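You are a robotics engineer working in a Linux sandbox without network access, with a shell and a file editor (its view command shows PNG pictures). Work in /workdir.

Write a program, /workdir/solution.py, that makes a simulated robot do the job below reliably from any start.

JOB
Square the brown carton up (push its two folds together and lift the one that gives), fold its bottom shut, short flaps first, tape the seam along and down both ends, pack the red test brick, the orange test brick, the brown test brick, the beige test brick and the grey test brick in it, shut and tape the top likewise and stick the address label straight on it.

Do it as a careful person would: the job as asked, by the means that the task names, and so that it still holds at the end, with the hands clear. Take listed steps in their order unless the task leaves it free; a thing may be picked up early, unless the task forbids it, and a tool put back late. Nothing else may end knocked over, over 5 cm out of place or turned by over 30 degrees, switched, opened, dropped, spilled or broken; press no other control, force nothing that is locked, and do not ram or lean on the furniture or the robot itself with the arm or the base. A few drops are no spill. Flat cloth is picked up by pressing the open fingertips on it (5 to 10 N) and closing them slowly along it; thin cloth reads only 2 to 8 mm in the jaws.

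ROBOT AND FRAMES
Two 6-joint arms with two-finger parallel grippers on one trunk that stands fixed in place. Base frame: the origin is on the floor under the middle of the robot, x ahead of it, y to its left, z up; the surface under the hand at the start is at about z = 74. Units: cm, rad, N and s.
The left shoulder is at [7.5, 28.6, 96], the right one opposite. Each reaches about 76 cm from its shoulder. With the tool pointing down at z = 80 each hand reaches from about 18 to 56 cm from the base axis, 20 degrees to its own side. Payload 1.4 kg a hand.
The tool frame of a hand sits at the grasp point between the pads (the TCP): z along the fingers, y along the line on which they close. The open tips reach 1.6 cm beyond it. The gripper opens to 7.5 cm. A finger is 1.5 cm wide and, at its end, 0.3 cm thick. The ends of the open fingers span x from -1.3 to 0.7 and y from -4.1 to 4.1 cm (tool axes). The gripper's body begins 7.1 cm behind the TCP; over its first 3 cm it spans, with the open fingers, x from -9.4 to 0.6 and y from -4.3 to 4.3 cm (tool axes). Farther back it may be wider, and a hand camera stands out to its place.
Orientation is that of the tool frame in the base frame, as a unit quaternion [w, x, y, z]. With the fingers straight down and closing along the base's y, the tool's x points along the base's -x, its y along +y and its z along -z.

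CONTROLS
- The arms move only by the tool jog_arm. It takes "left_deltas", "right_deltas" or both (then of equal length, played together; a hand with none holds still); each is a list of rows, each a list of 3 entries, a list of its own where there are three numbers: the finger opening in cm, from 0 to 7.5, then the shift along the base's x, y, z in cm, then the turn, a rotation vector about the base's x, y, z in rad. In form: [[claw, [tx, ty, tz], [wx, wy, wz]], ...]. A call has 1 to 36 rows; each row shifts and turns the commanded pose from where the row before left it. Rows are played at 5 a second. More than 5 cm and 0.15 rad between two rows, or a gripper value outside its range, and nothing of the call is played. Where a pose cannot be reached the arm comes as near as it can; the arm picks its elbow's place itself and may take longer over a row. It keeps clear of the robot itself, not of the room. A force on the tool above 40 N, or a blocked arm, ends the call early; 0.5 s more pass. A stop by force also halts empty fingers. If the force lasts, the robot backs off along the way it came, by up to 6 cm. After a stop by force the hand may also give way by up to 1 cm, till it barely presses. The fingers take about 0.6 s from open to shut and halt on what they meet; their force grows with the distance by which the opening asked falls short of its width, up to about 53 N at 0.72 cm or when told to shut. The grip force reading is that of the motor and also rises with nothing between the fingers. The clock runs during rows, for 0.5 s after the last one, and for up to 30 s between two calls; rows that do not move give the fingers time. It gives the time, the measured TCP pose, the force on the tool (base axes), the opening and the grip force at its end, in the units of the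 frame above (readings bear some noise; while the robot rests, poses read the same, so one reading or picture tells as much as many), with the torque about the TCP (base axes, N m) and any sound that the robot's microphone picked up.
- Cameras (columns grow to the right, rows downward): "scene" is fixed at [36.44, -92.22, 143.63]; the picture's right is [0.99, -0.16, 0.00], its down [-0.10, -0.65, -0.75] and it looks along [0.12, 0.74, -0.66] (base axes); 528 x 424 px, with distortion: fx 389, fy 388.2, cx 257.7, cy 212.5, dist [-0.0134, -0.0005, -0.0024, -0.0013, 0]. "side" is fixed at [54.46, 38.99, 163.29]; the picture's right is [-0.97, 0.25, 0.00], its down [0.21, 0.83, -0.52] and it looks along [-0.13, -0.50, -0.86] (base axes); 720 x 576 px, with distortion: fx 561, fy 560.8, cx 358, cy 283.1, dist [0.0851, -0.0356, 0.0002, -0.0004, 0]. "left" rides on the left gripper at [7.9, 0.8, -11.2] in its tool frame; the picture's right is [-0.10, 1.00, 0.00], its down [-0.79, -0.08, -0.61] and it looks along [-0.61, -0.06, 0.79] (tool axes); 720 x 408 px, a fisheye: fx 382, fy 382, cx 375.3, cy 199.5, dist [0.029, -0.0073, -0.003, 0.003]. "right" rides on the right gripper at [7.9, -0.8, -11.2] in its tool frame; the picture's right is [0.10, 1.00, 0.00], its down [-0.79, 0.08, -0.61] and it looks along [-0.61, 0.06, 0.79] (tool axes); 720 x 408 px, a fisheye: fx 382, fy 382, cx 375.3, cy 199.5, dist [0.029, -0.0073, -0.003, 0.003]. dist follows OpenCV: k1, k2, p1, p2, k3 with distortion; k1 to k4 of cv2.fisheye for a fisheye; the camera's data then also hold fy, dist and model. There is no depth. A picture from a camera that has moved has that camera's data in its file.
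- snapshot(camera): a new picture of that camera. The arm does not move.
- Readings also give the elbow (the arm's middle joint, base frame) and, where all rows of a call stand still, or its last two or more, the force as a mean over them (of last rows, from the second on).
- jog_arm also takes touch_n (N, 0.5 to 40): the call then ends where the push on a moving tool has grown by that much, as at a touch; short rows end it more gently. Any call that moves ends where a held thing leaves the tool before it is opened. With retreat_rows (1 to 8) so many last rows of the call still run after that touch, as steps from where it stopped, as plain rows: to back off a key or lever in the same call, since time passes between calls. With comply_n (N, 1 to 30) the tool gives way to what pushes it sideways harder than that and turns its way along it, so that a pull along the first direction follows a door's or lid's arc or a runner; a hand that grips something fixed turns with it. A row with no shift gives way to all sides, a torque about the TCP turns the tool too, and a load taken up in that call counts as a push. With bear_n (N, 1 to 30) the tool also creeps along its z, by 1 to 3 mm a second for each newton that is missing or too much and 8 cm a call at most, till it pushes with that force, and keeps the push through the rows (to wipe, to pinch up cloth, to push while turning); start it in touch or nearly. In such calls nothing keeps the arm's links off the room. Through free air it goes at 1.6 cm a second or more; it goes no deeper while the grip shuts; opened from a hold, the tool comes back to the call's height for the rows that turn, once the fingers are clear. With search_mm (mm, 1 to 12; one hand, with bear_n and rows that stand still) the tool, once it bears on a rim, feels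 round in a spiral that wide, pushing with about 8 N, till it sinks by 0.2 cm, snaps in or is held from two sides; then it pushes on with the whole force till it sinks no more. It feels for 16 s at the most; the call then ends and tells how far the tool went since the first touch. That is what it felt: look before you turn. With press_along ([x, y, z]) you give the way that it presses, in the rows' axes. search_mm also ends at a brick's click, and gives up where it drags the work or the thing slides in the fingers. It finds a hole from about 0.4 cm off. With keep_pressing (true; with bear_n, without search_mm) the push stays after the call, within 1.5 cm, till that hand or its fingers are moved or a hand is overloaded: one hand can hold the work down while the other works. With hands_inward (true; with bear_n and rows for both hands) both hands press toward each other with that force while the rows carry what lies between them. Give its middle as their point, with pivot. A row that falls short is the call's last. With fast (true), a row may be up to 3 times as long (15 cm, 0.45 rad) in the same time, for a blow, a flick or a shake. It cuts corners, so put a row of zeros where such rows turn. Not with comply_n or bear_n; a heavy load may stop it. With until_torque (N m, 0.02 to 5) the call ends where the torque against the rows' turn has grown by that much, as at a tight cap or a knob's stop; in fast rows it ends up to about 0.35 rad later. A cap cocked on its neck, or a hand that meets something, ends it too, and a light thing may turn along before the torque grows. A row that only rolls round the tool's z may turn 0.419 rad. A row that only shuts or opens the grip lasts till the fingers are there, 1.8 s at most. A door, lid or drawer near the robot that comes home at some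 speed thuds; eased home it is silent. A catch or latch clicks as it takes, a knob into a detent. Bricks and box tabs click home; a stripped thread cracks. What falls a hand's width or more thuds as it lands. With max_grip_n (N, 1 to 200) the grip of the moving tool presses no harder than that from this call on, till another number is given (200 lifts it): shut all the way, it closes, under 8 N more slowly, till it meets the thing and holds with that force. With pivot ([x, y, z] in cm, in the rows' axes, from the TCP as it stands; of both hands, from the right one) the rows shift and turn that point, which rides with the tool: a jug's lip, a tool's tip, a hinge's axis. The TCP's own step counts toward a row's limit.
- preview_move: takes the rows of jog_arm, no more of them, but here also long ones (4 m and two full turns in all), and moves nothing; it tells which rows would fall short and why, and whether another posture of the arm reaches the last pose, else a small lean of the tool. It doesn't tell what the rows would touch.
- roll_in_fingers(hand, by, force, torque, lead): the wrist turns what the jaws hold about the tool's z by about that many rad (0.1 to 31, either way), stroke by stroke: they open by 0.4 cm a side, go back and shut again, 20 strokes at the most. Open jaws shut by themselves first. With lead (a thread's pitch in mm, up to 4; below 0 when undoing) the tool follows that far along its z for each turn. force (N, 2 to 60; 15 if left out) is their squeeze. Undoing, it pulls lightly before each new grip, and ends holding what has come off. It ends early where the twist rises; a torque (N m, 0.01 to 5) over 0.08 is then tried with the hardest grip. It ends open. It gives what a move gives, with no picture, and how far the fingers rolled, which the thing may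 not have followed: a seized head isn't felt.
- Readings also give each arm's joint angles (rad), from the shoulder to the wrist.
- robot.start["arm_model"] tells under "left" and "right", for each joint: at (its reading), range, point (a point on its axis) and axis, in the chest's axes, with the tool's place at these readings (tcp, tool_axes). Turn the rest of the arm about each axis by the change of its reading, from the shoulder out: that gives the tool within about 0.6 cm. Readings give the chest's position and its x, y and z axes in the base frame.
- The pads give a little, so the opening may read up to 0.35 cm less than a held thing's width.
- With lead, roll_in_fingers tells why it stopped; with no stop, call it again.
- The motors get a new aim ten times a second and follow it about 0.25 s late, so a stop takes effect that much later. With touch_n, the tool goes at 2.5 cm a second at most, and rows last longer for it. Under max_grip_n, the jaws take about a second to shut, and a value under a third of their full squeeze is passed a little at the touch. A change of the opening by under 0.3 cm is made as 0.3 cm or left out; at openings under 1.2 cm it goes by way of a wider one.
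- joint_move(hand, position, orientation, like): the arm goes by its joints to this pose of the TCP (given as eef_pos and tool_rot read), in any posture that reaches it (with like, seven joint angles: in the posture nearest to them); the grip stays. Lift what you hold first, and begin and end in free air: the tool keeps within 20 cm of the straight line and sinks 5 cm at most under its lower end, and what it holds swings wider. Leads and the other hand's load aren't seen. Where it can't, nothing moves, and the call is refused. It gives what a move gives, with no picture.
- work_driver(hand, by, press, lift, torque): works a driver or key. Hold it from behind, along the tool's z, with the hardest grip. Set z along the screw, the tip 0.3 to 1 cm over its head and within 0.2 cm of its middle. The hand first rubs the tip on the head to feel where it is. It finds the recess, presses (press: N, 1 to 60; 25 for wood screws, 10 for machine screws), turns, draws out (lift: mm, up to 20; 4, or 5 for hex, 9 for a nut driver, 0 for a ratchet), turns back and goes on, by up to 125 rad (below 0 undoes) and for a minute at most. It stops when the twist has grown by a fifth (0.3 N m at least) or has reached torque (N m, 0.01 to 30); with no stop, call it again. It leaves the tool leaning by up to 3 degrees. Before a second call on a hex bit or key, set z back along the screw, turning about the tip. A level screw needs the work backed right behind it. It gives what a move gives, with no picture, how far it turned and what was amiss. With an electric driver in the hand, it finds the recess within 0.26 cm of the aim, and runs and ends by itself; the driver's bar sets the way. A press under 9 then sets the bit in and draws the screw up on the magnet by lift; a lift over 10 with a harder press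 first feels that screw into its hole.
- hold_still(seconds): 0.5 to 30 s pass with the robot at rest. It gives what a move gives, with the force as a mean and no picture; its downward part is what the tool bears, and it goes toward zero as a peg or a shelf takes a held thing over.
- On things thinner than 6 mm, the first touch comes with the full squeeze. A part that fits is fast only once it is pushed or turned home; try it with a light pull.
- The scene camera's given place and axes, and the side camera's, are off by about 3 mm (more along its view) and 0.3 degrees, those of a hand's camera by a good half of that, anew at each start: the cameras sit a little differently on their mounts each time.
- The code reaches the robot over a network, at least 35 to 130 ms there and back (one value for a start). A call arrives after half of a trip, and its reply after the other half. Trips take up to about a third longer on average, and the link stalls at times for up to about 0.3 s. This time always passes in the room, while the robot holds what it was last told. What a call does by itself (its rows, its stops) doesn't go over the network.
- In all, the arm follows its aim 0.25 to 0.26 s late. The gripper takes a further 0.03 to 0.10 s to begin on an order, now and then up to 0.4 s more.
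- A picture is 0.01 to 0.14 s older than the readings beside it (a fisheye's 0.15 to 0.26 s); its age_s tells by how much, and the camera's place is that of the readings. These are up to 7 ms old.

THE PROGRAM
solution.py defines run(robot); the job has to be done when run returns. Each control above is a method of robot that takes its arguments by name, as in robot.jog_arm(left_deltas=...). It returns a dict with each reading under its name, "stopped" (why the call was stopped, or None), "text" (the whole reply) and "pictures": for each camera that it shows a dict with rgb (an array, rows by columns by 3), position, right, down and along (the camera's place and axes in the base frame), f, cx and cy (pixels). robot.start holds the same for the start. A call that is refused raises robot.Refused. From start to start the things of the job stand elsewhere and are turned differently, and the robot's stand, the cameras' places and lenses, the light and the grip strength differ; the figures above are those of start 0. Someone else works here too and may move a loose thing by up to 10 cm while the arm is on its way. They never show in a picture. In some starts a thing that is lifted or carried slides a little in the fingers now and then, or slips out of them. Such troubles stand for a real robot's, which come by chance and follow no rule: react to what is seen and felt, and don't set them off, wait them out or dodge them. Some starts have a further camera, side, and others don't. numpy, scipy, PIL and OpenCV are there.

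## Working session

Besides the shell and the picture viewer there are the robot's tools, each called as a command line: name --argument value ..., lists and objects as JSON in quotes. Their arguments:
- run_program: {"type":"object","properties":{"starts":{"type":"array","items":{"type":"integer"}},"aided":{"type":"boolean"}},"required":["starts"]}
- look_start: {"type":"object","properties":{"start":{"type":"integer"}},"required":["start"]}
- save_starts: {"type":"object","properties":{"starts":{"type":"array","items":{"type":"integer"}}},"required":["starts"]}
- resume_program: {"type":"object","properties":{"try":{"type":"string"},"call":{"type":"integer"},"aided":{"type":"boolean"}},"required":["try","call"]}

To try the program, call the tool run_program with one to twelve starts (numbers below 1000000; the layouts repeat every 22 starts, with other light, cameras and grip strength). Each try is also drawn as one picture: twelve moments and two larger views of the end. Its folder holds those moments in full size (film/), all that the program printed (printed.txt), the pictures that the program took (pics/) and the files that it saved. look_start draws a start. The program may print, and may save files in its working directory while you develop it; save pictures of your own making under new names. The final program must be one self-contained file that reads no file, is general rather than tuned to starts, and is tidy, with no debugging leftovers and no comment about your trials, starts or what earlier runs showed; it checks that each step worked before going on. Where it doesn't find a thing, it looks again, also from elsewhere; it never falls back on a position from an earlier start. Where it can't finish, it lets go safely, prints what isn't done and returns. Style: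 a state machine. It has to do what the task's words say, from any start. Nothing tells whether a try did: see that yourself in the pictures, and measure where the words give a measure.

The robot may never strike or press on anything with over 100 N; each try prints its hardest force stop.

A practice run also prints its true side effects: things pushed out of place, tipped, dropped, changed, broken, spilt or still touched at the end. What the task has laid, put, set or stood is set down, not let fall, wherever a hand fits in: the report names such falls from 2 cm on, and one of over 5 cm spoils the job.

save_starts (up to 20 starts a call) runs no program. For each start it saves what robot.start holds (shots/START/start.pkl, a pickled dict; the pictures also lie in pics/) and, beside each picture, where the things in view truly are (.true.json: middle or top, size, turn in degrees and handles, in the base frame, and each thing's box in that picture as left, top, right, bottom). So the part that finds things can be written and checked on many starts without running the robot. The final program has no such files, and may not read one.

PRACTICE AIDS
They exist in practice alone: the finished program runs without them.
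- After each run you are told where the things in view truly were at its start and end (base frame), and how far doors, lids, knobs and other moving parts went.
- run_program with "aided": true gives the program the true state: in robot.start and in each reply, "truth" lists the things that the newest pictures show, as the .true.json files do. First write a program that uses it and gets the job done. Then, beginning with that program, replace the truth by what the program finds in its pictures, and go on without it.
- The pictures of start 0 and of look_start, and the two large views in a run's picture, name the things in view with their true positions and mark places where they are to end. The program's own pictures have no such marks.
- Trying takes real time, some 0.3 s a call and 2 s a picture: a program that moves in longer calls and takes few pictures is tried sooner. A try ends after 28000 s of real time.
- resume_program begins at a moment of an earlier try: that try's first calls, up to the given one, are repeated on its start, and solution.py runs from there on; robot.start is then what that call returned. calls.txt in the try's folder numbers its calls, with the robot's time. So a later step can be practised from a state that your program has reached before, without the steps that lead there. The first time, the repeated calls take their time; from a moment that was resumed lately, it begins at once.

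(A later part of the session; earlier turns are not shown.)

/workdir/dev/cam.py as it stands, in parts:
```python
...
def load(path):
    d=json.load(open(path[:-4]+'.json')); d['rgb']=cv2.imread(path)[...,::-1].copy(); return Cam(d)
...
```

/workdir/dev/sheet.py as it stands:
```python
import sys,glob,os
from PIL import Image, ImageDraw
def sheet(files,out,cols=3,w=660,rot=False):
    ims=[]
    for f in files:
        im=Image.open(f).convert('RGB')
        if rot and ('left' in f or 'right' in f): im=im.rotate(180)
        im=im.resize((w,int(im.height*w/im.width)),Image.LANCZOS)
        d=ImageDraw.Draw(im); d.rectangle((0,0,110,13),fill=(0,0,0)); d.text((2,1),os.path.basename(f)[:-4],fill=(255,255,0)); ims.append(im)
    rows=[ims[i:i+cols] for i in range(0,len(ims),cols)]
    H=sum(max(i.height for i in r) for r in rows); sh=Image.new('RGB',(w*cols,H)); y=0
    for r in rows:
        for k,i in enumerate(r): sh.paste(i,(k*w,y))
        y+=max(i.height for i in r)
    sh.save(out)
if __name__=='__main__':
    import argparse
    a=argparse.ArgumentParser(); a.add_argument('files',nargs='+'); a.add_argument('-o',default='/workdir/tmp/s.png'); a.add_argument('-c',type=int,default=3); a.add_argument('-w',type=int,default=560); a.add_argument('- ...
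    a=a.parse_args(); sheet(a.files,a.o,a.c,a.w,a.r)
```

View /workdir/tmp/s.png

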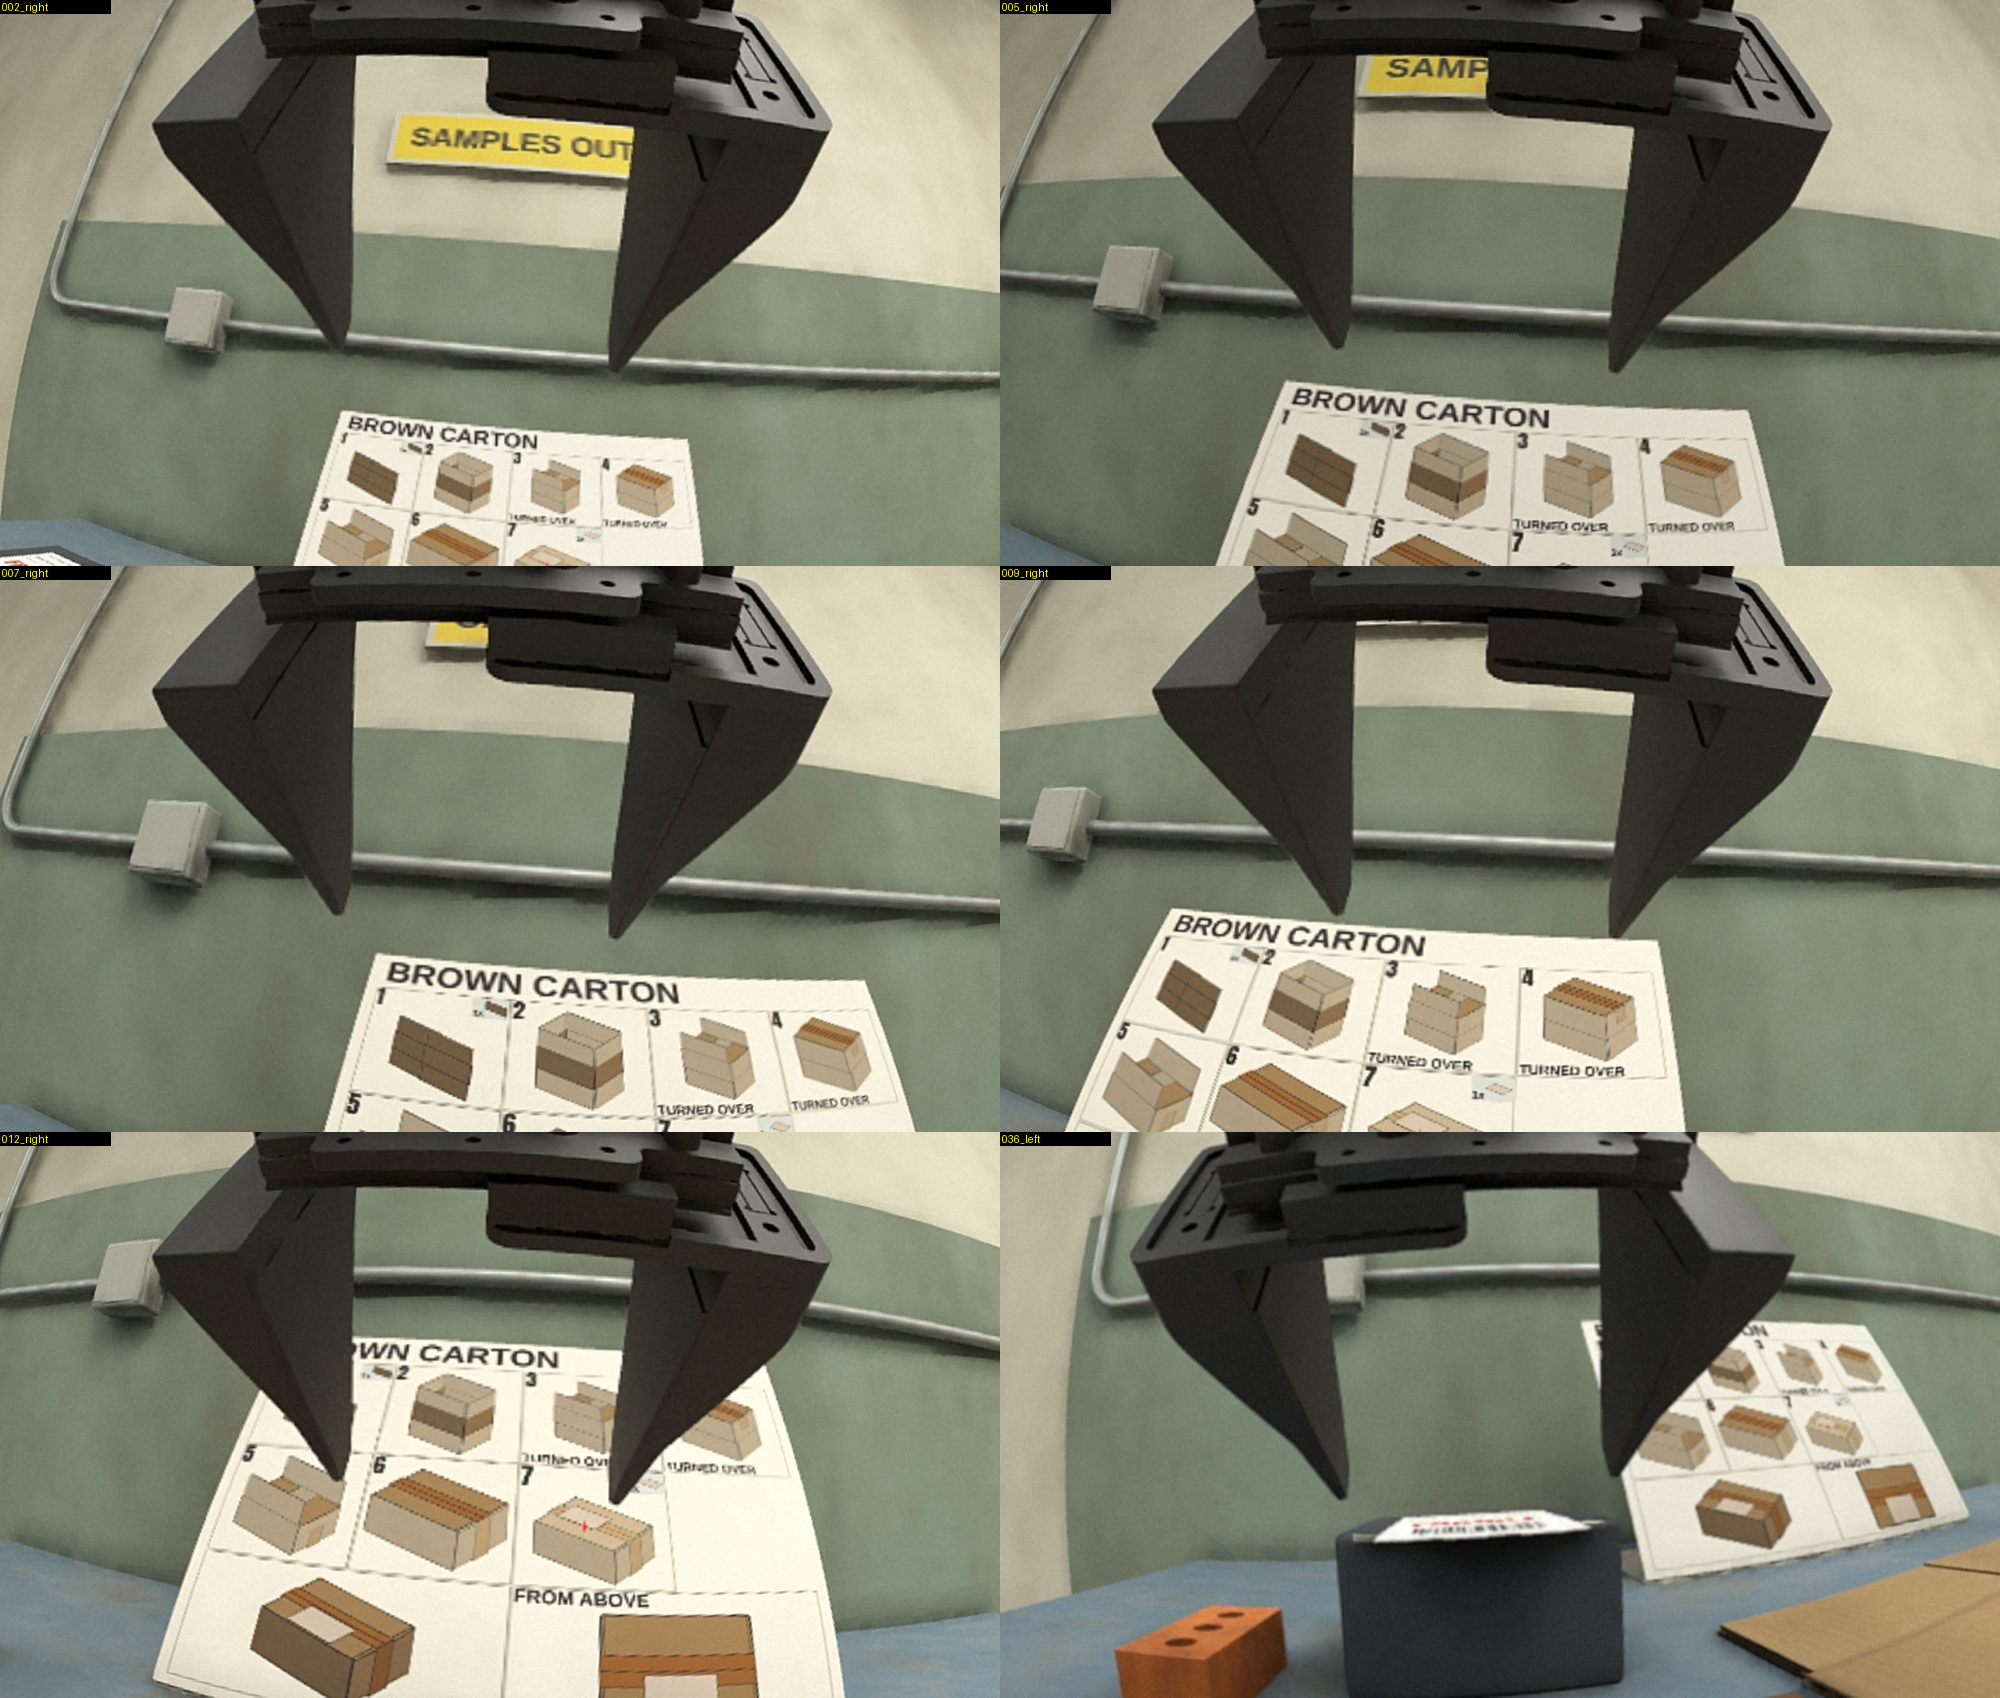

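View /workdir/tmp/s2.png

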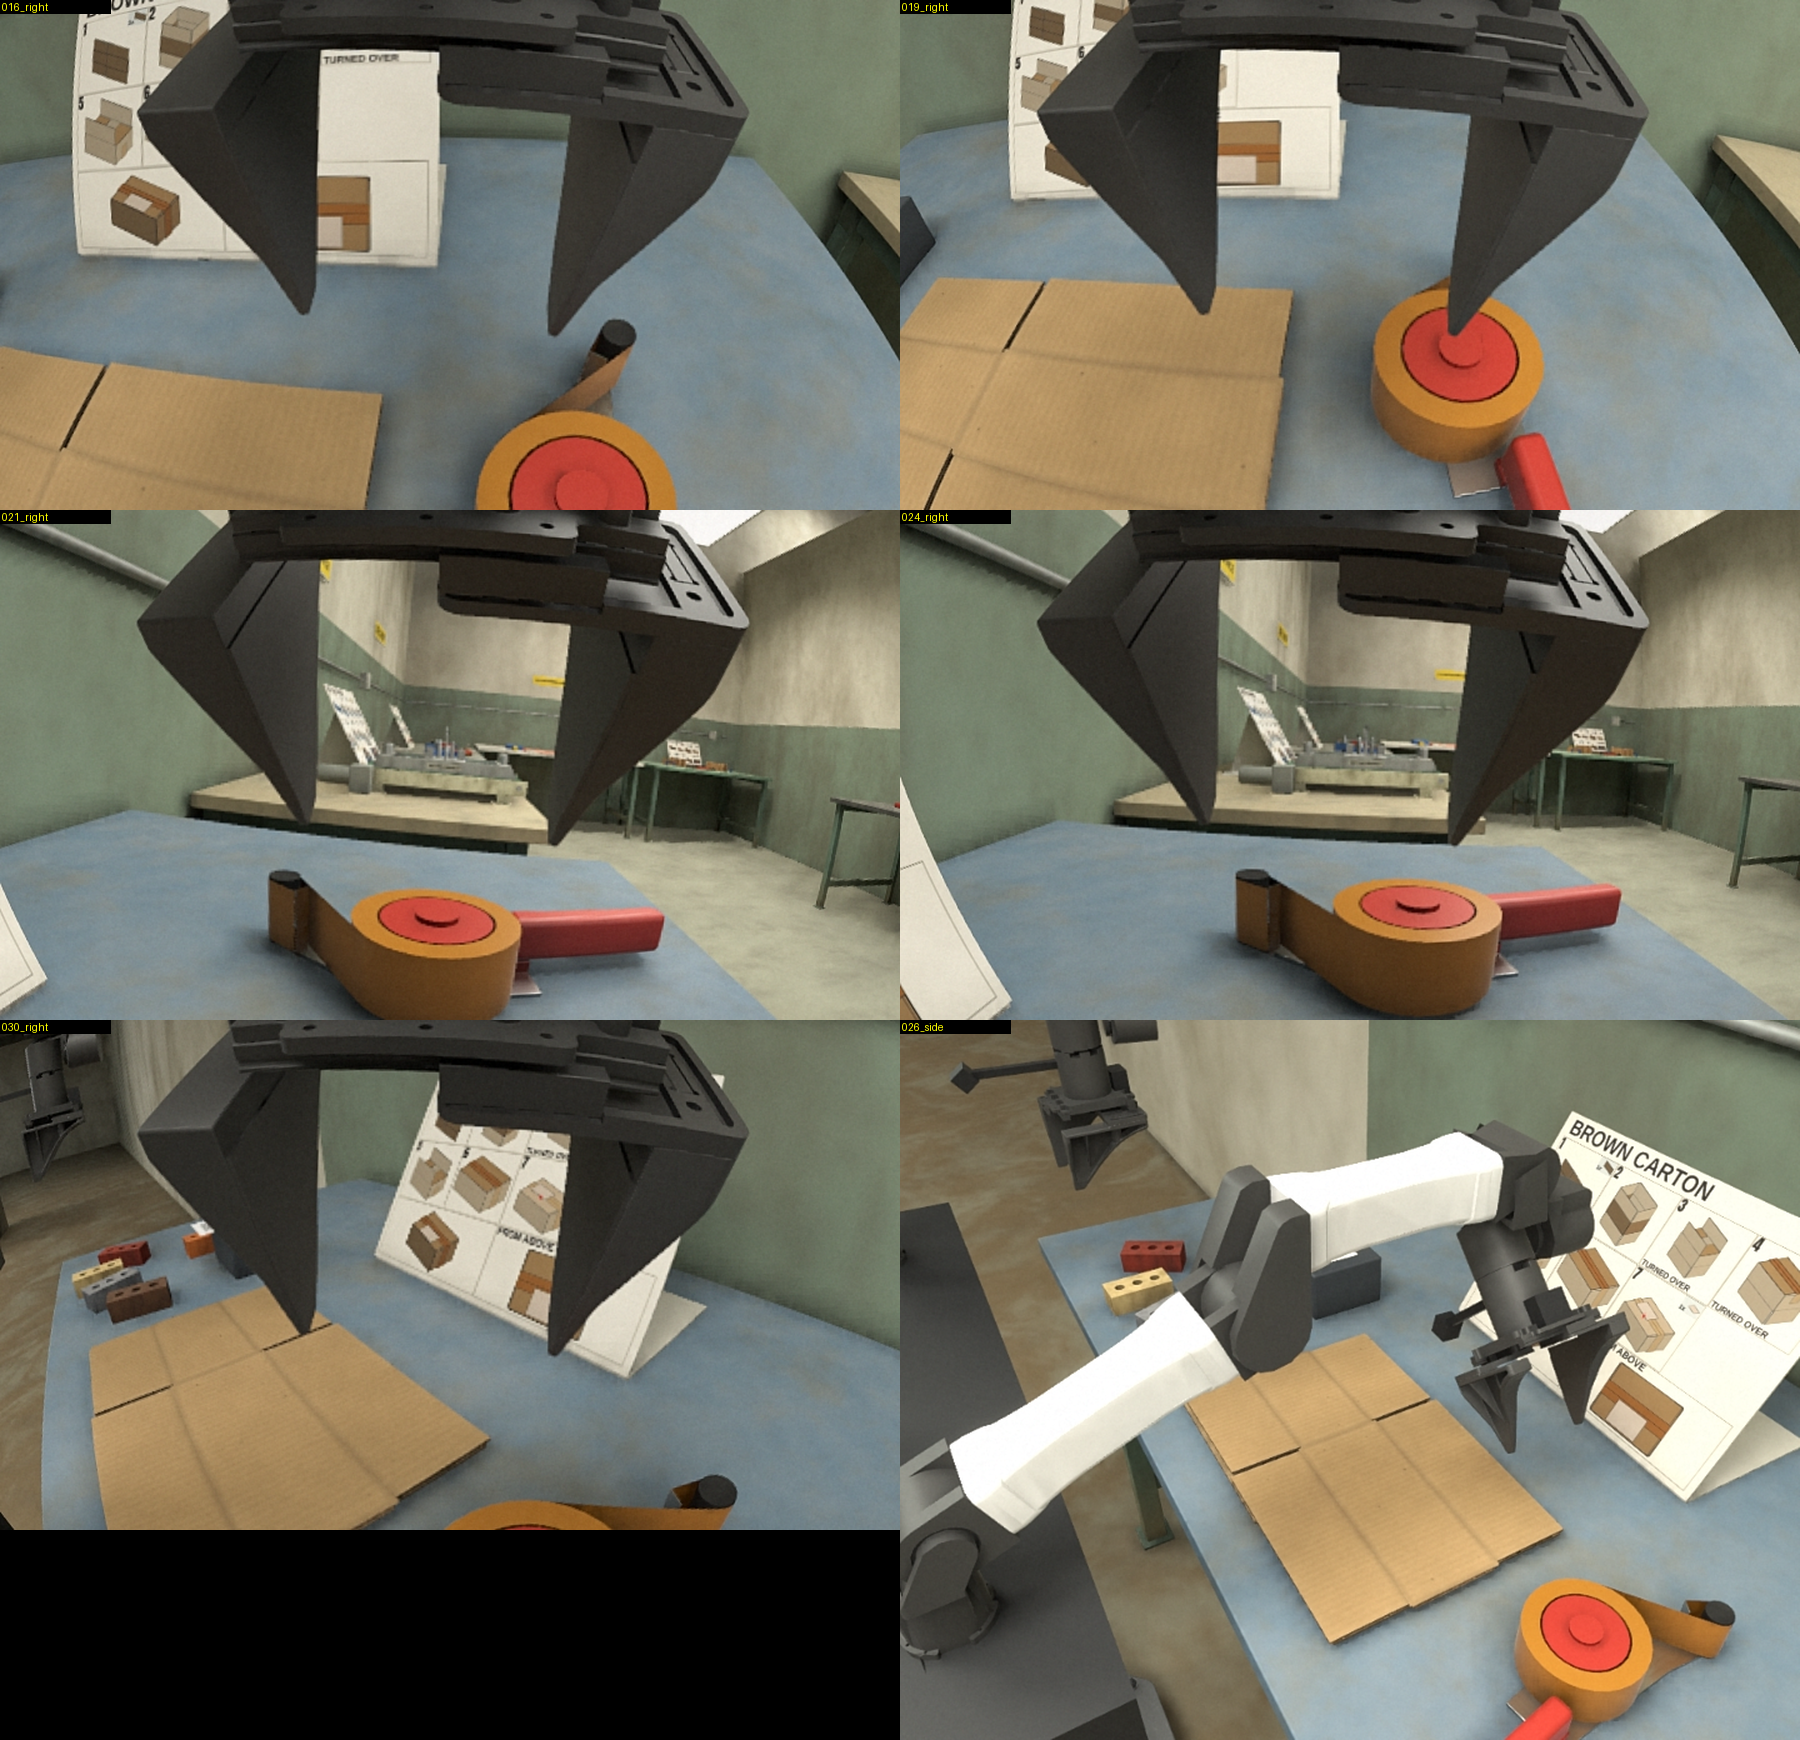

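```bash
cd /workdir; mkdir -p src ckpt; cat > src/a_base.py <<'E'
import math

import cv2
import numpy as np
from scipy.optimize import least_squares
from scipy.spatial.transform import Rotation

X, Y, Z = np.eye(3)
HANDS = ("left", "right")
OPEN = 7.5


def vec(*v):
    return np.array(v, float)


def unit(v):
    v = np.asarray(v, float)
    return v / np.linalg.norm(v)


def turn(axis, degrees):
    """Rotation matrix about an axis."""
    return Rotation.from_rotvec(unit(axis) * math.radians(degrees)).as_matrix()


def from_rotvec(v):
    return Rotation.from_rotvec(v).as_matrix()


def rotvec(R):
    return Rotation.from_matrix(R).as_rotvec()


def frame(z, x_hint):
    """Tool axes with the fingers along z and the camera's side towards x_hint."""
    z = unit(z)
    x = unit(np.asarray(x_hint, float) - z * np.dot(x_hint, z))
    return np.column_stack([x, np.cross(z, x), z])


def wrap(degrees, period=360.0):
    return (degrees + period / 2) % period - period / 2


class Pose:
    """A place and axes; a * b chains two poses, a(points) maps points."""

    def __init__(self, p=(0, 0, 0), R=None):
        self.p = np.array(p, float)
        self.R = np.eye(3) if R is None else np.array(R, float)

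    def __mul__(self, other):
        return Pose(self.p + self.R @ other.p, self.R @ other.R)

    def __call__(self, points):
        return np.asarray(points, float) @ self.R.T + self.p

    def inv(self):
        return Pose(-self.R.T @ self.p, self.R.T)

    def shifted(self, d):
        return Pose(self.p + np.asarray(d, float), self.R)

    def turned(self, R, about=None):
        about = self.p if about is None else np.asarray(about, float)
        return Pose(about + R @ (self.p - about), R @ self.R)

    def towards(self, other, t):
        return Pose(self.p + t * (other.p - self.p), from_rotvec(t * rotvec(other.R @ self.R.T)) @ self.R)

    def gap(self, other):
        """Distance in cm and angle in degrees to another pose."""
        return np.linalg.norm(other.p - self.p), math.degrees(np.linalg.norm(rotvec(other.R @ self.R.T)))


class Kinematics:
    """The six joints of one arm, from the arm model that the robot hands out."""

    JOINTS = [0, 1, 3, 4, 5, 6]

    def __init__(self, model, chest):
        self.at = np.array(model["at"])[self.JOINTS]
        self.axes = np.array([unit(model["axis"][j]) for j in self.JOINTS])
        self.points = np.array(model["point"])[self.JOINTS] + chest
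        self.limits = np.array(model["range"])[self.JOINTS]
        u, _, vt = np.linalg.svd(np.array(model["tool_axes"]).T)
        self.tool = Pose(np.array(model["tcp"]) + chest, u @ vt)
        self.cross = np.array([[[0, -a[2], a[1]], [a[2], 0, -a[0]], [-a[1], a[0], 0]] for a in self.axes])
        self.cross2 = self.cross @ self.cross

    def forward(self, q):
        """The tool's pose, and each joint's axis and a point on it."""
        R, t = np.eye(3), np.zeros(3)
        axes, points = np.empty((6, 3)), np.empty((6, 3))
        for i, d in enumerate(q - self.at):
            axes[i], points[i] = R @ self.axes[i], R @ self.points[i] + t
            R = R @ (np.eye(3) + math.sin(d) * self.cross[i] + (1 - math.cos(d)) * self.cross2[i])
            t = points[i] - R @ self.points[i]
        return Pose(t, R) * self.tool, axes, points

    def inverse(self, pose, q, steps=40):
        """Joint angles near q for a pose, and by how much they miss it."""
        q = np.array(q, float)
        for _ in range(steps):
            now, axes, points = self.forward(q)
            miss = np.r_[pose.p - now.p, 20 * rotvec(pose.R @ now.R.T)]
            if miss @ miss < 1e-4:
                break
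            J = np.r_[np.cross(axes, now.p - points).T, 20 * axes.T]
            dq = np.linalg.solve(J.T @ J + 0.5 * np.eye(6), J.T @ miss)
            q = np.clip(q + dq * min(1.0, 0.35 / np.abs(dq).max()), *self.limits.T)
        return q, float(np.linalg.norm(miss))

    def margin(self, q):
        """Degrees to the nearest joint limit."""
        return math.degrees(min((q - self.limits[:, 0]).min(), (self.limits[:, 1] - q).min()))
E
cat > src/b_rig.py <<'E'


class Rig:
    """Both arms: keeps track of the commanded poses and plays paths as rows."""

    def __init__(self, robot, model):
        self.robot = robot
        chest = np.array(model["chest position"])
        self.kin = {h: Kinematics(model["arm_model"][h], chest) for h in HANDS}
        self.last = robot.start
        self.aim = {h: self.pose(h) for h in HANDS}
        self.claw = {h: OPEN for h in HANDS}

    def pose(self, hand):
        w, x, y, z = self.last[hand + "_tool_rot"]
        return Pose(self.last[hand + "_eef_pos"], Rotation.from_quat([x, y, z, w]).as_matrix())

    def joints(self, hand):
        return np.array(self.last[hand + "_joint angles"])[Kinematics.JOINTS]

    def force(self, hand):
        return np.array(self.last.get(hand + "_mean force", self.last[hand + "_wrist_force"]))

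    def width(self, hand):
        return self.last[hand + "_grip_width"]

    def play(self, paths, **options):
        """Plays, for each hand named, a list of (pose, opening), one a row. Tells whether all rows ran."""
        count = max(len(path) for path in paths.values())
        paths = {h: list(path) + [path[-1]] * (count - len(path)) for h, path in paths.items()}
        calls = -(-count // 36)
        size = -(-count // calls)
        for first in range(0, count, size):
            rows = {}
            for hand, path in paths.items():
                rows[hand + "_deltas"] = []
                for pose, claw in path[first:first + size]:
                    aim = self.aim[hand]
                    rows[hand + "_deltas"].append(
                        [float(claw), (pose.p - aim.p).tolist(), rotvec(pose.R @ aim.R.T).tolist()])
                    self.aim[hand], self.claw[hand] = pose, claw
            self.last = self.robot.jog_arm(**rows, **options)
            cut_short = self.last["stopped"] or "short" in self.last["text"]
            if cut_short or "bear_n" in options or "comply_n" in options:
                for hand in paths:
                    self.aim[hand] = self.pose(hand)
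            if cut_short:
                return False
        return True

    def move(self, speed=3.0, spin=7.0, rest=1, claws=None, options=None, **goals):
        """Takes the hands named through their poses in straight lines, in step with each other."""
        goals = {h: [g] if isinstance(g, Pose) else list(g) for h, g in goals.items()}
        claws = {**self.claw, **(claws or {})}
        paths = {h: [] for h in goals}
        here = dict(self.aim)
        for k in range(max(len(g) for g in goals.values())):
            there = {h: g[min(k, len(g) - 1)] for h, g in goals.items()}
            gaps = [here[h].gap(there[h]) for h in goals]
            n = max(1, *(math.ceil(max(d / speed, a / spin) - 1e-6) for d, a in gaps))
            for h in goals:
                paths[h] += [(here[h].towards(there[h], (i + 1) / n), claws[h]) for i in range(n)]
            here = there
        return self.play({h: path + [path[-1]] * rest for h, path in paths.items()}, **(options or {}))

    def grip(self, hand, claw, rows=3, **options):
        return self.play({hand: [(self.aim[hand], claw)] * rows}, **options)

    def settle(self, tries=2, within=0.2, **goals):
        """Corrects the command till the tools are read at their goals."""
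        for _ in range(tries):
            gaps = {h: self.pose(h).gap(g) for h, g in goals.items()}
            fixes = {h: Pose(self.aim[h].p + g.p - self.pose(h).p, g.R @ self.pose(h).R.T @ self.aim[h].R)
                     for h, g in goals.items() if gaps[h][0] > within or gaps[h][1] > 1.5}
            if not fixes:
                break
            self.move(**fixes)

    def swing(self, hand, pose, like=None):
        """Goes to a pose by the joints."""
        x, y, z, w = Rotation.from_matrix(pose.R).as_quat()
        extra = {} if like is None else {"like": np.insert(like, 2, 0.0).tolist()}
        self.last = self.robot.joint_move(hand=hand, position=pose.p.tolist(), orientation=[w, x, y, z], **extra)
        self.aim[hand] = pose
E
cat > dev/harness.py <<'E'


# ---------------------------------------------------------------- dev harness
import pickle as _pk, os as _os, glob as _glob, time as _time, sys as _sys
np.set_printoptions(precision=2, suppress=True, linewidth=200)
_STD = ('time:', 'left_', 'right_', 'chest ', 'right joints', 'left joints', 'taken')


def _key(r):
    return '%.1f_%s_%s' % (r['time'], '_'.join('%.2f' % v for v in r['left_eef_pos']), '_'.join('%.2f' % v for v in r['right_eef_pos']))


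class Spy:
    def __init__(self, robot):
        self._r = robot; self.start = robot.start; self.Refused = robot.Refused; self.n = 0; self.truth = robot.start.get('truth'); self.verbose = True; self.hist = []; self.rig = None; self.extra = {}

    def __getattr__(self, name):
        f = getattr(self._r, name)

        def call(**kw):
            self.flush()
            r = f(**kw)
            self.n += 1
            if r.get('truth') is not None: self.truth = r['truth']
            if name not in ('snapshot', 'preview_move'):
                self.pending = (_key(r), self.n)
                notes = [l for l in r['text'].split('\n') if l.strip() and not l.startswith(_STD)]
                if self.verbose or notes or r['stopped']:
                    hs = [h for h in HANDS if h + '_deltas' in kw or kw.get('hand') == h] or HANDS
                    print('#%d t%.0f %s' % (self.n, r['time'], name[:3]), ' | '.join('%s p%s F%s w%.2f' % (h[0], np.round(r[h + '_eef_pos'], 1), np.round(r.get(h + '_mean force', r[h + '_wrist_force']), 0), r[h + '_grip_width']) for h in hs), r['stopped'] or '', ' // '.join(notes)[:400])
            elif name == 'preview_move':
                print('#%d preview' % self.n, r['text'][:500])
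            return r
        return call

    pending = None

    def flush(self):
        if self.pending and self.rig is not None:
            k, n = self.pending; self.pending = None
            plain = lambda P: (P.p, P.R)
            _pk.dump(dict(n=n, aim={h: plain(self.rig.aim[h]) for h in HANDS}, claw=self.rig.claw, model=self.model, extra=self.extra), open('/workdir/ckpt/%s.pkl' % k, 'wb'))


def boot(robot):
    spy = Spy(robot)
    if robot.start['time'] > 0:
        st = _pk.load(open('/workdir/ckpt/%s.pkl' % _key(robot.start), 'rb'))
        spy.model = st['model']; spy.n = st['n']; spy.extra = st['extra']
        rig = Rig(spy, spy.model); rig.aim = {h: Pose(*st['aim'][h]) for h in HANDS}; rig.claw = st['claw']
    else:
        spy.model = {k: robot.start[k] for k in ('arm_model', 'chest position')}
        rig = Rig(spy, spy.model)
    spy.rig = rig
    return spy, rig


def T(spy, name):
    th = spy.truth['things'] if isinstance(spy.truth, dict) else spy.truth
    return [t for t in th if t['name'] == name]


def report(spy, tag='', cams=()):
    seen = {}
    for c in cams:
        spy.snapshot(camera=c)
        for t in (spy.truth['things'] if isinstance(spy.truth, dict) else spy.truth or []): seen[t['name']] = t
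    if not cams:
        for t in (spy.truth['things'] if isinstance(spy.truth, dict) else spy.truth or []): seen[t['name']] = t
    out = []
    for n, t in sorted(seen.items()):
        if 'now' in t: out.append('%s %.0f' % (''.join(w[0] if w != 'back' else 'k' for w in n.split()[2:]), t['now']))
    for n in ('brown carton', 'red tape gun'):
        if n in seen: t = seen[n]; out.append('%s %s yaw %s tilt %s' % (n[-6:], t['centre'], t.get('yaw'), t.get('tilt')))
    print('   TRUE', tag, '; '.join(out))
    return seen


def run(robot):
    spy, rig = boot(robot)
    try:
        experiment(spy, rig)
    finally:
        spy.flush()
E
cat > dev/x <<'E'
#!/bin/bash
# usage: dev/x < experiment source
cd /workdir; mkdir -p exps; n=$(ls exps | wc -l); cat > exps/e$n.py
cat src/a_base.py src/b_rig.py $(ls src/c_*.py 2>/dev/null) dev/harness.py $(ls dev/common.py 2>/dev/null) exps/e$n.py > solution.py; python3 -m py_compile solution.py && echo built e$n
E
chmod +x dev/x
dev/x <<'E'

def experiment(spy, rig):
    # square up on layout 4
    xc,yA,yB=47,0.5,-40.5
    RL=frame([0.25,-0.35,-1],[0,1,0]); RR=frame([0.25,0.35,-1],[0,-1,0])
    tip=lambda R,p: Pose(np.array(p)-1.6*R[:,2],R)
    rig.move(left=tip(RL,[xc,yA+2,90]),right=tip(RR,[xc,yB-2,90]),claws={'left':5,'right':5})
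    gl,gr=tip(RL,[xc,yA+1.5,77]),tip(RR,[xc,yB-1.5,77])
    rig.move(left=gl,right=gr); rig.settle(left=gl,right=gr)
    report(spy,'above',['left','right','side'])
    rig.move(left=rig.aim['left'].shifted([0,0,-4]),speed=.3,options=dict(touch_n=6))
    rig.move(right=rig.aim['right'].shifted([0,0,-4]),speed=.3,options=dict(touch_n=6))
    rig.move(left=rig.aim['left'].shifted([0,0,.2]),right=rig.aim['right'].shifted([0,0,.3]),rest=3)
    rig.move(left=rig.aim['left'].shifted([0,-1.5,0]),right=rig.aim['right'].shifted([0,1.5,0]),speed=.4,rest=3)
    report(spy,'touch',['left','right','side'])
    for i in range(3):
        rig.move(left=rig.aim['left'].shifted([0,-.3,0]),right=rig.aim['right'].shifted([0,.3,0]),speed=.4,rest=3)
        report(spy,'push')
    for i in range(4):
        rig.move(right=rig.aim['right'].shifted([0,.15,.7]),speed=.4,rest=3)
        report(spy,'lift')
    report(spy,'end',['left','right','side','scene'])
E
```

```text
built e0
```

run_program --starts '[4]' --aided true

```text
start 4: the program ran to its end; ended at 27 s after 24 calls; force stops 0; side effects: none; picture: runs/004_start4/film.png
truly, at the start (base frame, cm): brown carton middle [47.0, -11.5, 74.2], turned -90.0 degrees; test brick middle [41.1, 32.6, 75.6], turned -29.0 degrees; brown carton inside top [42.5, -11.5, 82.8], turned -90.0 degrees; test brick middle [56.7, 25.4, 75.6], turned 179.0 degrees; test brick middle [41.7, 8.1, 75.6], turned 173.0 degrees; test brick middle [36.0, 24.0, 75.6], turned 2.0 degrees; test brick middle [38.1, 16.0, 75.6], turned 20.0 degrees; address label middle [58.5, 13.0, 81.5], turned -90.0 degrees; brown carton left bottom flap middle [38.0, -8.0, 74.9], turned to 0.0 degrees (shut 90.0, open 0.0); brown carton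 front bottom flap middle [37.6, -11.5, 74.2], turned to 0.0 degrees (shut 90.0, open 0.0); brown carton left wall middle [47.0, -8.0, 74.9], turned to 2.0 degrees (shut 90.0, open 0.0); brown carton back bottom flap middle [37.6, -28.5, 75.2], turned to 0.0 degrees (shut 90.0, open 0.0); brown carton right bottom flap middle [38.0, -32.0, 74.5], turned to -0.0 degrees (shut 90.0, open 0.0); brown carton left top flap middle [56.0, -8.0, 74.9], turned to 0.0 degrees (shut 90.0, open 0.0); brown carton back wall middle [47.0, -28.5, 75.2], turned to 178.0 degrees (shut 90.0, open 0.0); label feeder middle [61.1, 13.0, 77.7], turned -90.0 degrees
truly, at the end (base frame, cm): brown carton middle [47.3, -10.1, 74.2], turned -91.0 degrees; test brick middle [41.1, 32.6, 75.6], turned -29.0 degrees; brown carton inside top [42.9, -10.0, 82.8], turned -91.0 degrees; test brick middle [56.7, 25.4, 75.6], turned 179.0 degrees; test brick middle [41.7, 8.1, 75.6], turned 173.0 degrees; test brick middle [38.1, 16.0, 75.6], turned 20.0 degrees; address label middle [58.5, 13.0, 81.5], turned -90.0 degrees; brown carton left wall middle [47.4, -6.6, 74.9], turned to 2.0 degrees (shut 90.0, open 0.0); brown carton right wall middle [47.0, -30.6, 74.5], turned to 2.0 degrees (shut 90.0, open 0.0); brown carton left bottom flap middle [38.4, -6.4, 74.9], turned to 0.0 degrees (shut 90.0, open 0.0); brown carton left top flap middle [56.4, -6.7, 74.9], turned to 0.0 degrees (shut 90.0, open 0.0); brown carton back wall middle [47.0, -27.1, 75.2], turned to 178.0 degrees (shut 90.0, open 0.0); brown carton right bottom flap middle [38.0, -30.4, 74.5], turned to -0.0 degrees (shut 90.0, open 0.0); brown carton right top flap middle [56.0, -30.7, 74.5], turned to -0.0 degrees (shut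 90.0, open 0.0); red tape gun middle [48.4, -53.6, 76.9], turned 10.0 degrees; brown carton front bottom flap middle [37.9, -9.9, 74.2], turned to 0.0 degrees (shut 90.0, open 0.0)
truly, parts that move: brown carton left bottom flap turns from 90 (shut) to 0 (open) degrees: 0 at the start, 0 to 0 on the way, 0 at the end; brown carton front bottom flap turns from 90 (shut) to 0 (open) degrees: 0 at the start, 0 to 0 on the way, 0 at the end; brown carton left wall turns from 90 (shut) to 0 (open) degrees: 2 at the start, 2 to 2 on the way, 2 at the end; brown carton back bottom flap turns from 90 (shut) to 0 (open) degrees: 0 at the start, 0 to 0 on the way, 0 at the end; brown carton right bottom flap turns from 90 (shut) to 0 (open) degrees: -0 at the start, -0 to -0 on the way, -0 at the end; brown carton left top flap turns from 90 (shut) to 0 (open) degrees: 0 at the start, 0 to 0 on the way, 0 at the end; brown carton back wall turns from 90 (shut) to 0 (open) degrees: 178 at the start, 178 to 178 on the way, 178 at the end; brown carton right wall turns from 90 (shut) to 0 (open) degrees: 2 at the start, 2 to 2 on the way, 2 at the end
 as the tool got
#8 t11 jog r p[ 46.9 -42.6  76.5] F[-1. -0.  1.] w5.00 stopped in row 11 (right hand): the force on the tool changed by as much as was asked; the commanded pose now lies on the row's line, as far along as the tool got stopped in row 11 (right hand): the force on the tool changed by as much as was asked; the commanded pose now lies on the row's line, as far along as the tool got
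#9 t13 jog l p[46.5  2.8 77.6] F[ 0. -0. -1.] w5.00 | r p[ 46.9 -42.6  76.6] F[-0. -0. -1.] w5.00  
#10 t15 jog l p[46.7  1.2 78.3] F[-6.  5.  1.] w5.00 | r p[ 46.9 -41.9  76.6] F[ 5. -4. -1.] w5.00  
   TRUE touch kw 178; lbf 0; ltf 0; lw 2; rbf -0; rtf -0; rw 2; carton [47.1, -11.2, 74.2] yaw -90.0 tilt 0; pe gun [48.4, -53.6, 76.9] yaw 10.0 tilt 0
#14 t17 jog l p[46.7  0.9 78.3] F[-5.  5.  1.] w5.00 | r p[ 46.9 -41.7  76.6] F[ 5. -5. -1.] w5.00  
   TRUE push kw 178; lbf 0; ltf 0; lw 2; rbf -0; rtf -0; rw 2; carton [47.1, -11.1, 74.2] yaw -90.0 tilt 0; pe gun [48.4, -53.6, 76.9] yaw 10.0 tilt 0
#15 t18 jog l p[46.7  0.6 78.3] F[-6.  5.  1.] w5.00 | r p[ 46.9 -41.6  76.6] F[ 4. -5. -1.] w5.00  
   TRUE push kw 178; lbf 0; ltf 0; lw 2; rbf -0; rtf -0; rw 2; carton [47.1, -10.9, 74.2] yaw -90.0 tilt 0; pe gun [48.4, -53.6, 76.9] yaw 10.0 tilt 0
#16 t20 jog l p[46.6  0.2 78.3] F[-6.  5.  1.] w5.00 | r p[ 46.9 -41.4  76.6] F[ 4. -4. -0.] w5.00  
   TRUE push kw 178; lbf 0; ltf 0; lw 2; rbf -0; rtf -0; rw 2; carton [47.2, -10.8, 74.2] yaw -90.0 tilt 0; pe gun [48.4, -53.6, 76.9] yaw 10.0 tilt 0
#17 t21 jog r p[ 46.9 -40.6  77. ] F[ 3. -2. -3.] w5.00  
   TRUE lift kw 178; lbf 0; ltf 0; lw 2; rbf -0; rtf -0; rw 2; carton [47.3, -10.2, 74.2] yaw -91.0 tilt 0; pe gun [48.4, -53.6, 76.9] yaw 10.0 tilt 0
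#18 t23 jog r p[ 46.8 -40.4  77.5] F[ 2. -2. -3.] w5.00  
   TRUE lift kw 178; lbf 0; ltf 0; lw 2; rbf -0; rtf -0; rw 2; carton [47.3, -10.1, 74.2] yaw -91.0 tilt 0; pe gun [48.4, -53.6, 76.9] yaw 10.0 tilt 0
#19 t24 jog r p[ 46.8 -40.1  78.2] F[ 2. -2. -3.] w5.00  
   TRUE lift kw 178; lbf 0; ltf 0; lw 2; rbf -0; rtf -0; rw 2; carton [47.3, -10.1, 74.2] yaw -91.0 tilt 0; pe gun [48.4, -53.6, 76.9] yaw 10.0 tilt 0
#20 t26 jog r p[ 46.7 -39.9  78.9] F[ 3. -2. -3.] w5.00  
   TRUE lift kw 178; lbf 0; ltf 0; lw 2; rbf -0; rtf -0; rw 2; carton [47.3, -10.1, 74.2] yaw -91.0 tilt 0; pe gun [48.4, -53.6, 76.9] yaw 10.0 tilt 0
   TRUE end kw 178; fbf 0; lbf 0; ltf 0; lw 2; rbf -0; rtf -0; rw 2; carton [47.3, -10.1, 74.2] yaw -91.0 tilt 0; pe gun [48.4, -53.6, 76.9] yaw 10.0 tilt 0
```

```bash
cd /workdir; head -9 runs/004_start4/printed.txt | cut -c1-200; python3 dev/sheet.py -r -c 3 -w 600 $(ls runs/004_start4/pics/*.png | grep -v 000_ | head -9)
```

```text
#1 t4 jog l p[46.5  3.6 91.6] F[-3.  3. -0.] w5.00 | r p[ 46.4 -42.8  91.6] F[-2.  1. -0.] w5.00  
#2 t6 jog l p[46.9  2.7 79.3] F[-3.  3.  3.] w5.00 | r p[ 46.8 -42.8  79.3] F[ 0. -0.  3.] w5.00  
#3 t7 jog l p[46.5  2.6 78.3] F[1. 0. 2.] w5.00 | r p[ 46.6 -42.5  78.3] F[-0. -1.  1.] w5.00  
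   TRUE above kw 178; lbf 0; ltf 0; lw 2; rbf -0; rtf -0; rw 2; carton [47.0, -11.5, 74.2] yaw -90.0 tilt 0; pe gun [48.4, -53.6, 76.9] yaw 10.0 tilt 0
#7 t8 jog l p[46.5  2.7 77.6] F[ 0.  0. -1.] w5.00 stopped in row 3 (left hand): the force on the tool changed by as much as was asked; the commanded pose now lies on the row's line, as far along as t
#8 t11 jog r p[ 46.9 -42.6  76.5] F[-1. -0.  1.] w5.00 stopped in row 11 (right hand): the force on the tool changed by as much as was asked; the commanded pose now lies on the row's line, as far alon
#9 t13 jog l p[46.5  2.8 77.6] F[ 0. -0. -1.] w5.00 | r p[ 46.9 -42.6  76.6] F[-0. -0. -1.] w5.00  
#10 t15 jog l p[46.7  1.2 78.3] F[-6.  5.  1.] w5.00 | r p[ 46.9 -41.9  76.6] F[ 5. -4. -1.] w5.00  
   TRUE touch kw 178; lbf 0; ltf 0; lw 2; rbf -0; rtf -0; rw 2; carton [47.1, -11.2, 74.2] yaw -90.0 tilt 0; pe gun [48.4, -53.6, 76.9] yaw 10.0 tilt 0
```

View /workdir/tmp/s.png

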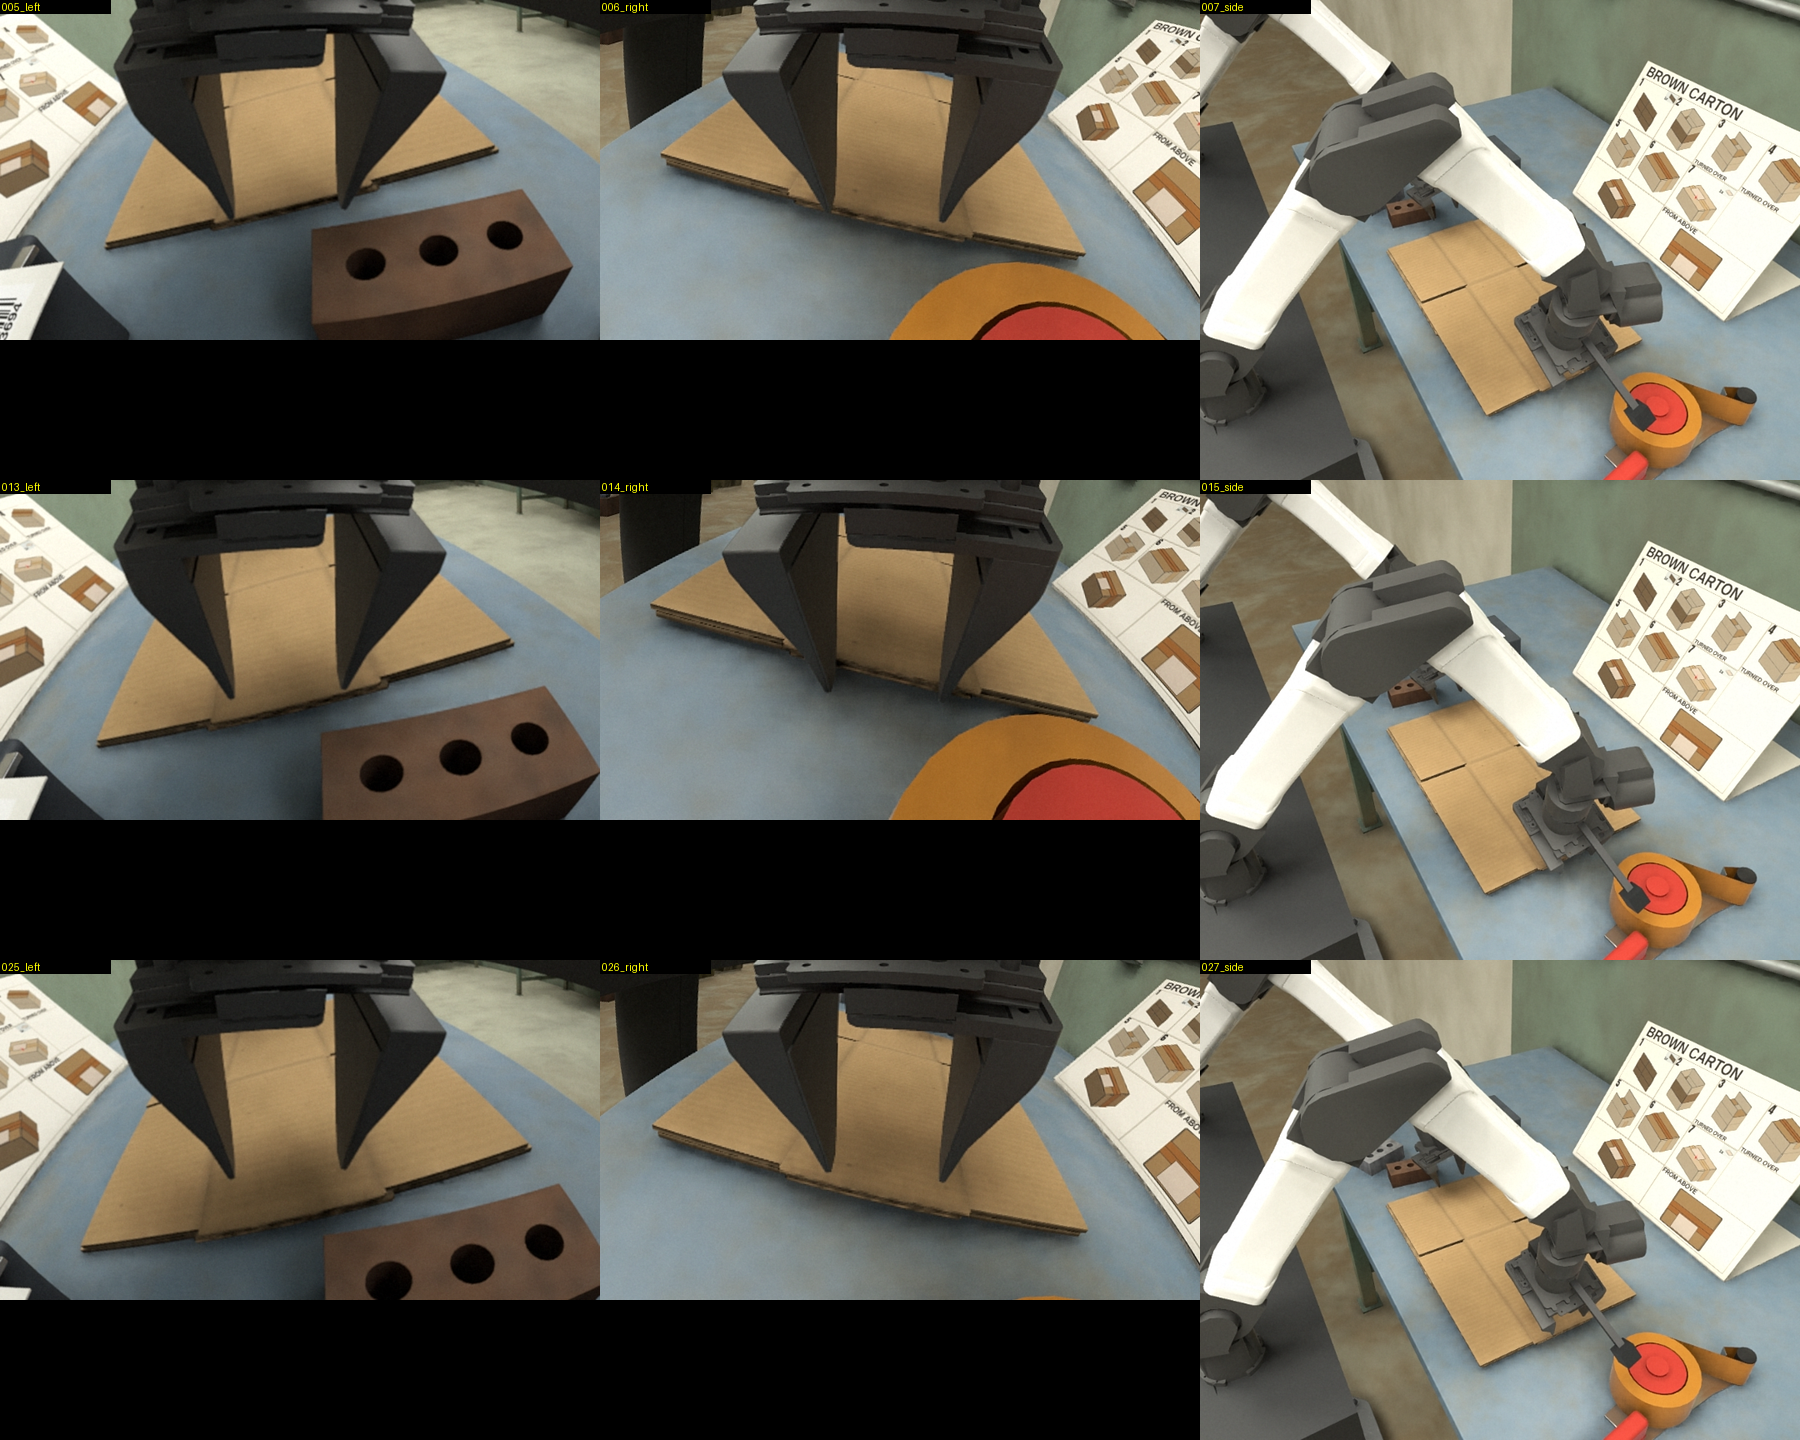

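```bash
cd /workdir; python3 - <<'E'
s=open('dev/harness.py').read()
s=s.replace("_STD = (","_LOG = open('log.txt', 'w', buffering=1)\n_print = print\ndef print(*a, **k): _print(*a, **k, file=_LOG)\n_STD = (",1)
s=s.replace("r['stopped'] or '', ' // '.join(notes)[:400])","' // '.join(notes).replace('the force on the tool changed by as much as was asked','TOUCH').replace(\"; the commanded pose now lies on the row's line, as far along as the tool got\",' (aim on line)')[:400])")
open('dev/harness.py','w').write(s)
E
cat > dev/l <<'E'
#!/bin/bash
# latest run dir
ls -d /workdir/runs/*/ | sort | tail -1
E
chmod +x dev/l
dev/x <<'E'

def experiment(spy, rig):
    xc,yA,yB=47,0.5,-40.5
    RL=frame([0.25,-0.35,-1],[0,1,0]); RR=frame([0.25,0.35,-1],[0,-1,0])
    tip=lambda R,p: Pose(np.array(p)-1.6*R[:,2],R)
    rig.move(left=tip(RL,[xc,yA+2,90]),right=tip(RR,[xc,yB-2,90]),claws={'left':4,'right':4})
    gl,gr=tip(RL,[xc,yA+1.7,77]),tip(RR,[xc,yB-1.7,77])
    rig.move(left=gl,right=gr); rig.settle(left=gl,right=gr)
    for i in range(10):
        rig.move(left=rig.aim['left'].shifted([0,0,-.5]),right=rig.aim['right'].shifted([0,0,-.5]),rest=2)
        print('   aim',rig.aim['left'].p,rig.aim['right'].p, np.degrees(rotvec(rig.pose('left').R@RL.T)), np.degrees(rotvec(rig.pose('right').R@RR.T)))
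    report(spy,'down',['left','right'])
    rig.move(left=rig.aim['left'].shifted([0,0,.7]),right=rig.aim['right'].shifted([0,0,1.2]),rest=2)
    for i in range(6):
        rig.move(left=rig.aim['left'].shifted([0,-.5,0]),right=rig.aim['right'].shifted([0,.5,0]),speed=.4,rest=2)
        report(spy,'push')
    report(spy,'pushed',['left','right'])
    for i in range(5):
        rig.move(right=rig.aim['right'].shifted([0,.2,.8]),speed=.4,rest=2)
        report(spy,'lift')
    report(spy,'end',['left','right','side'])
E
```

```text
built e1
```

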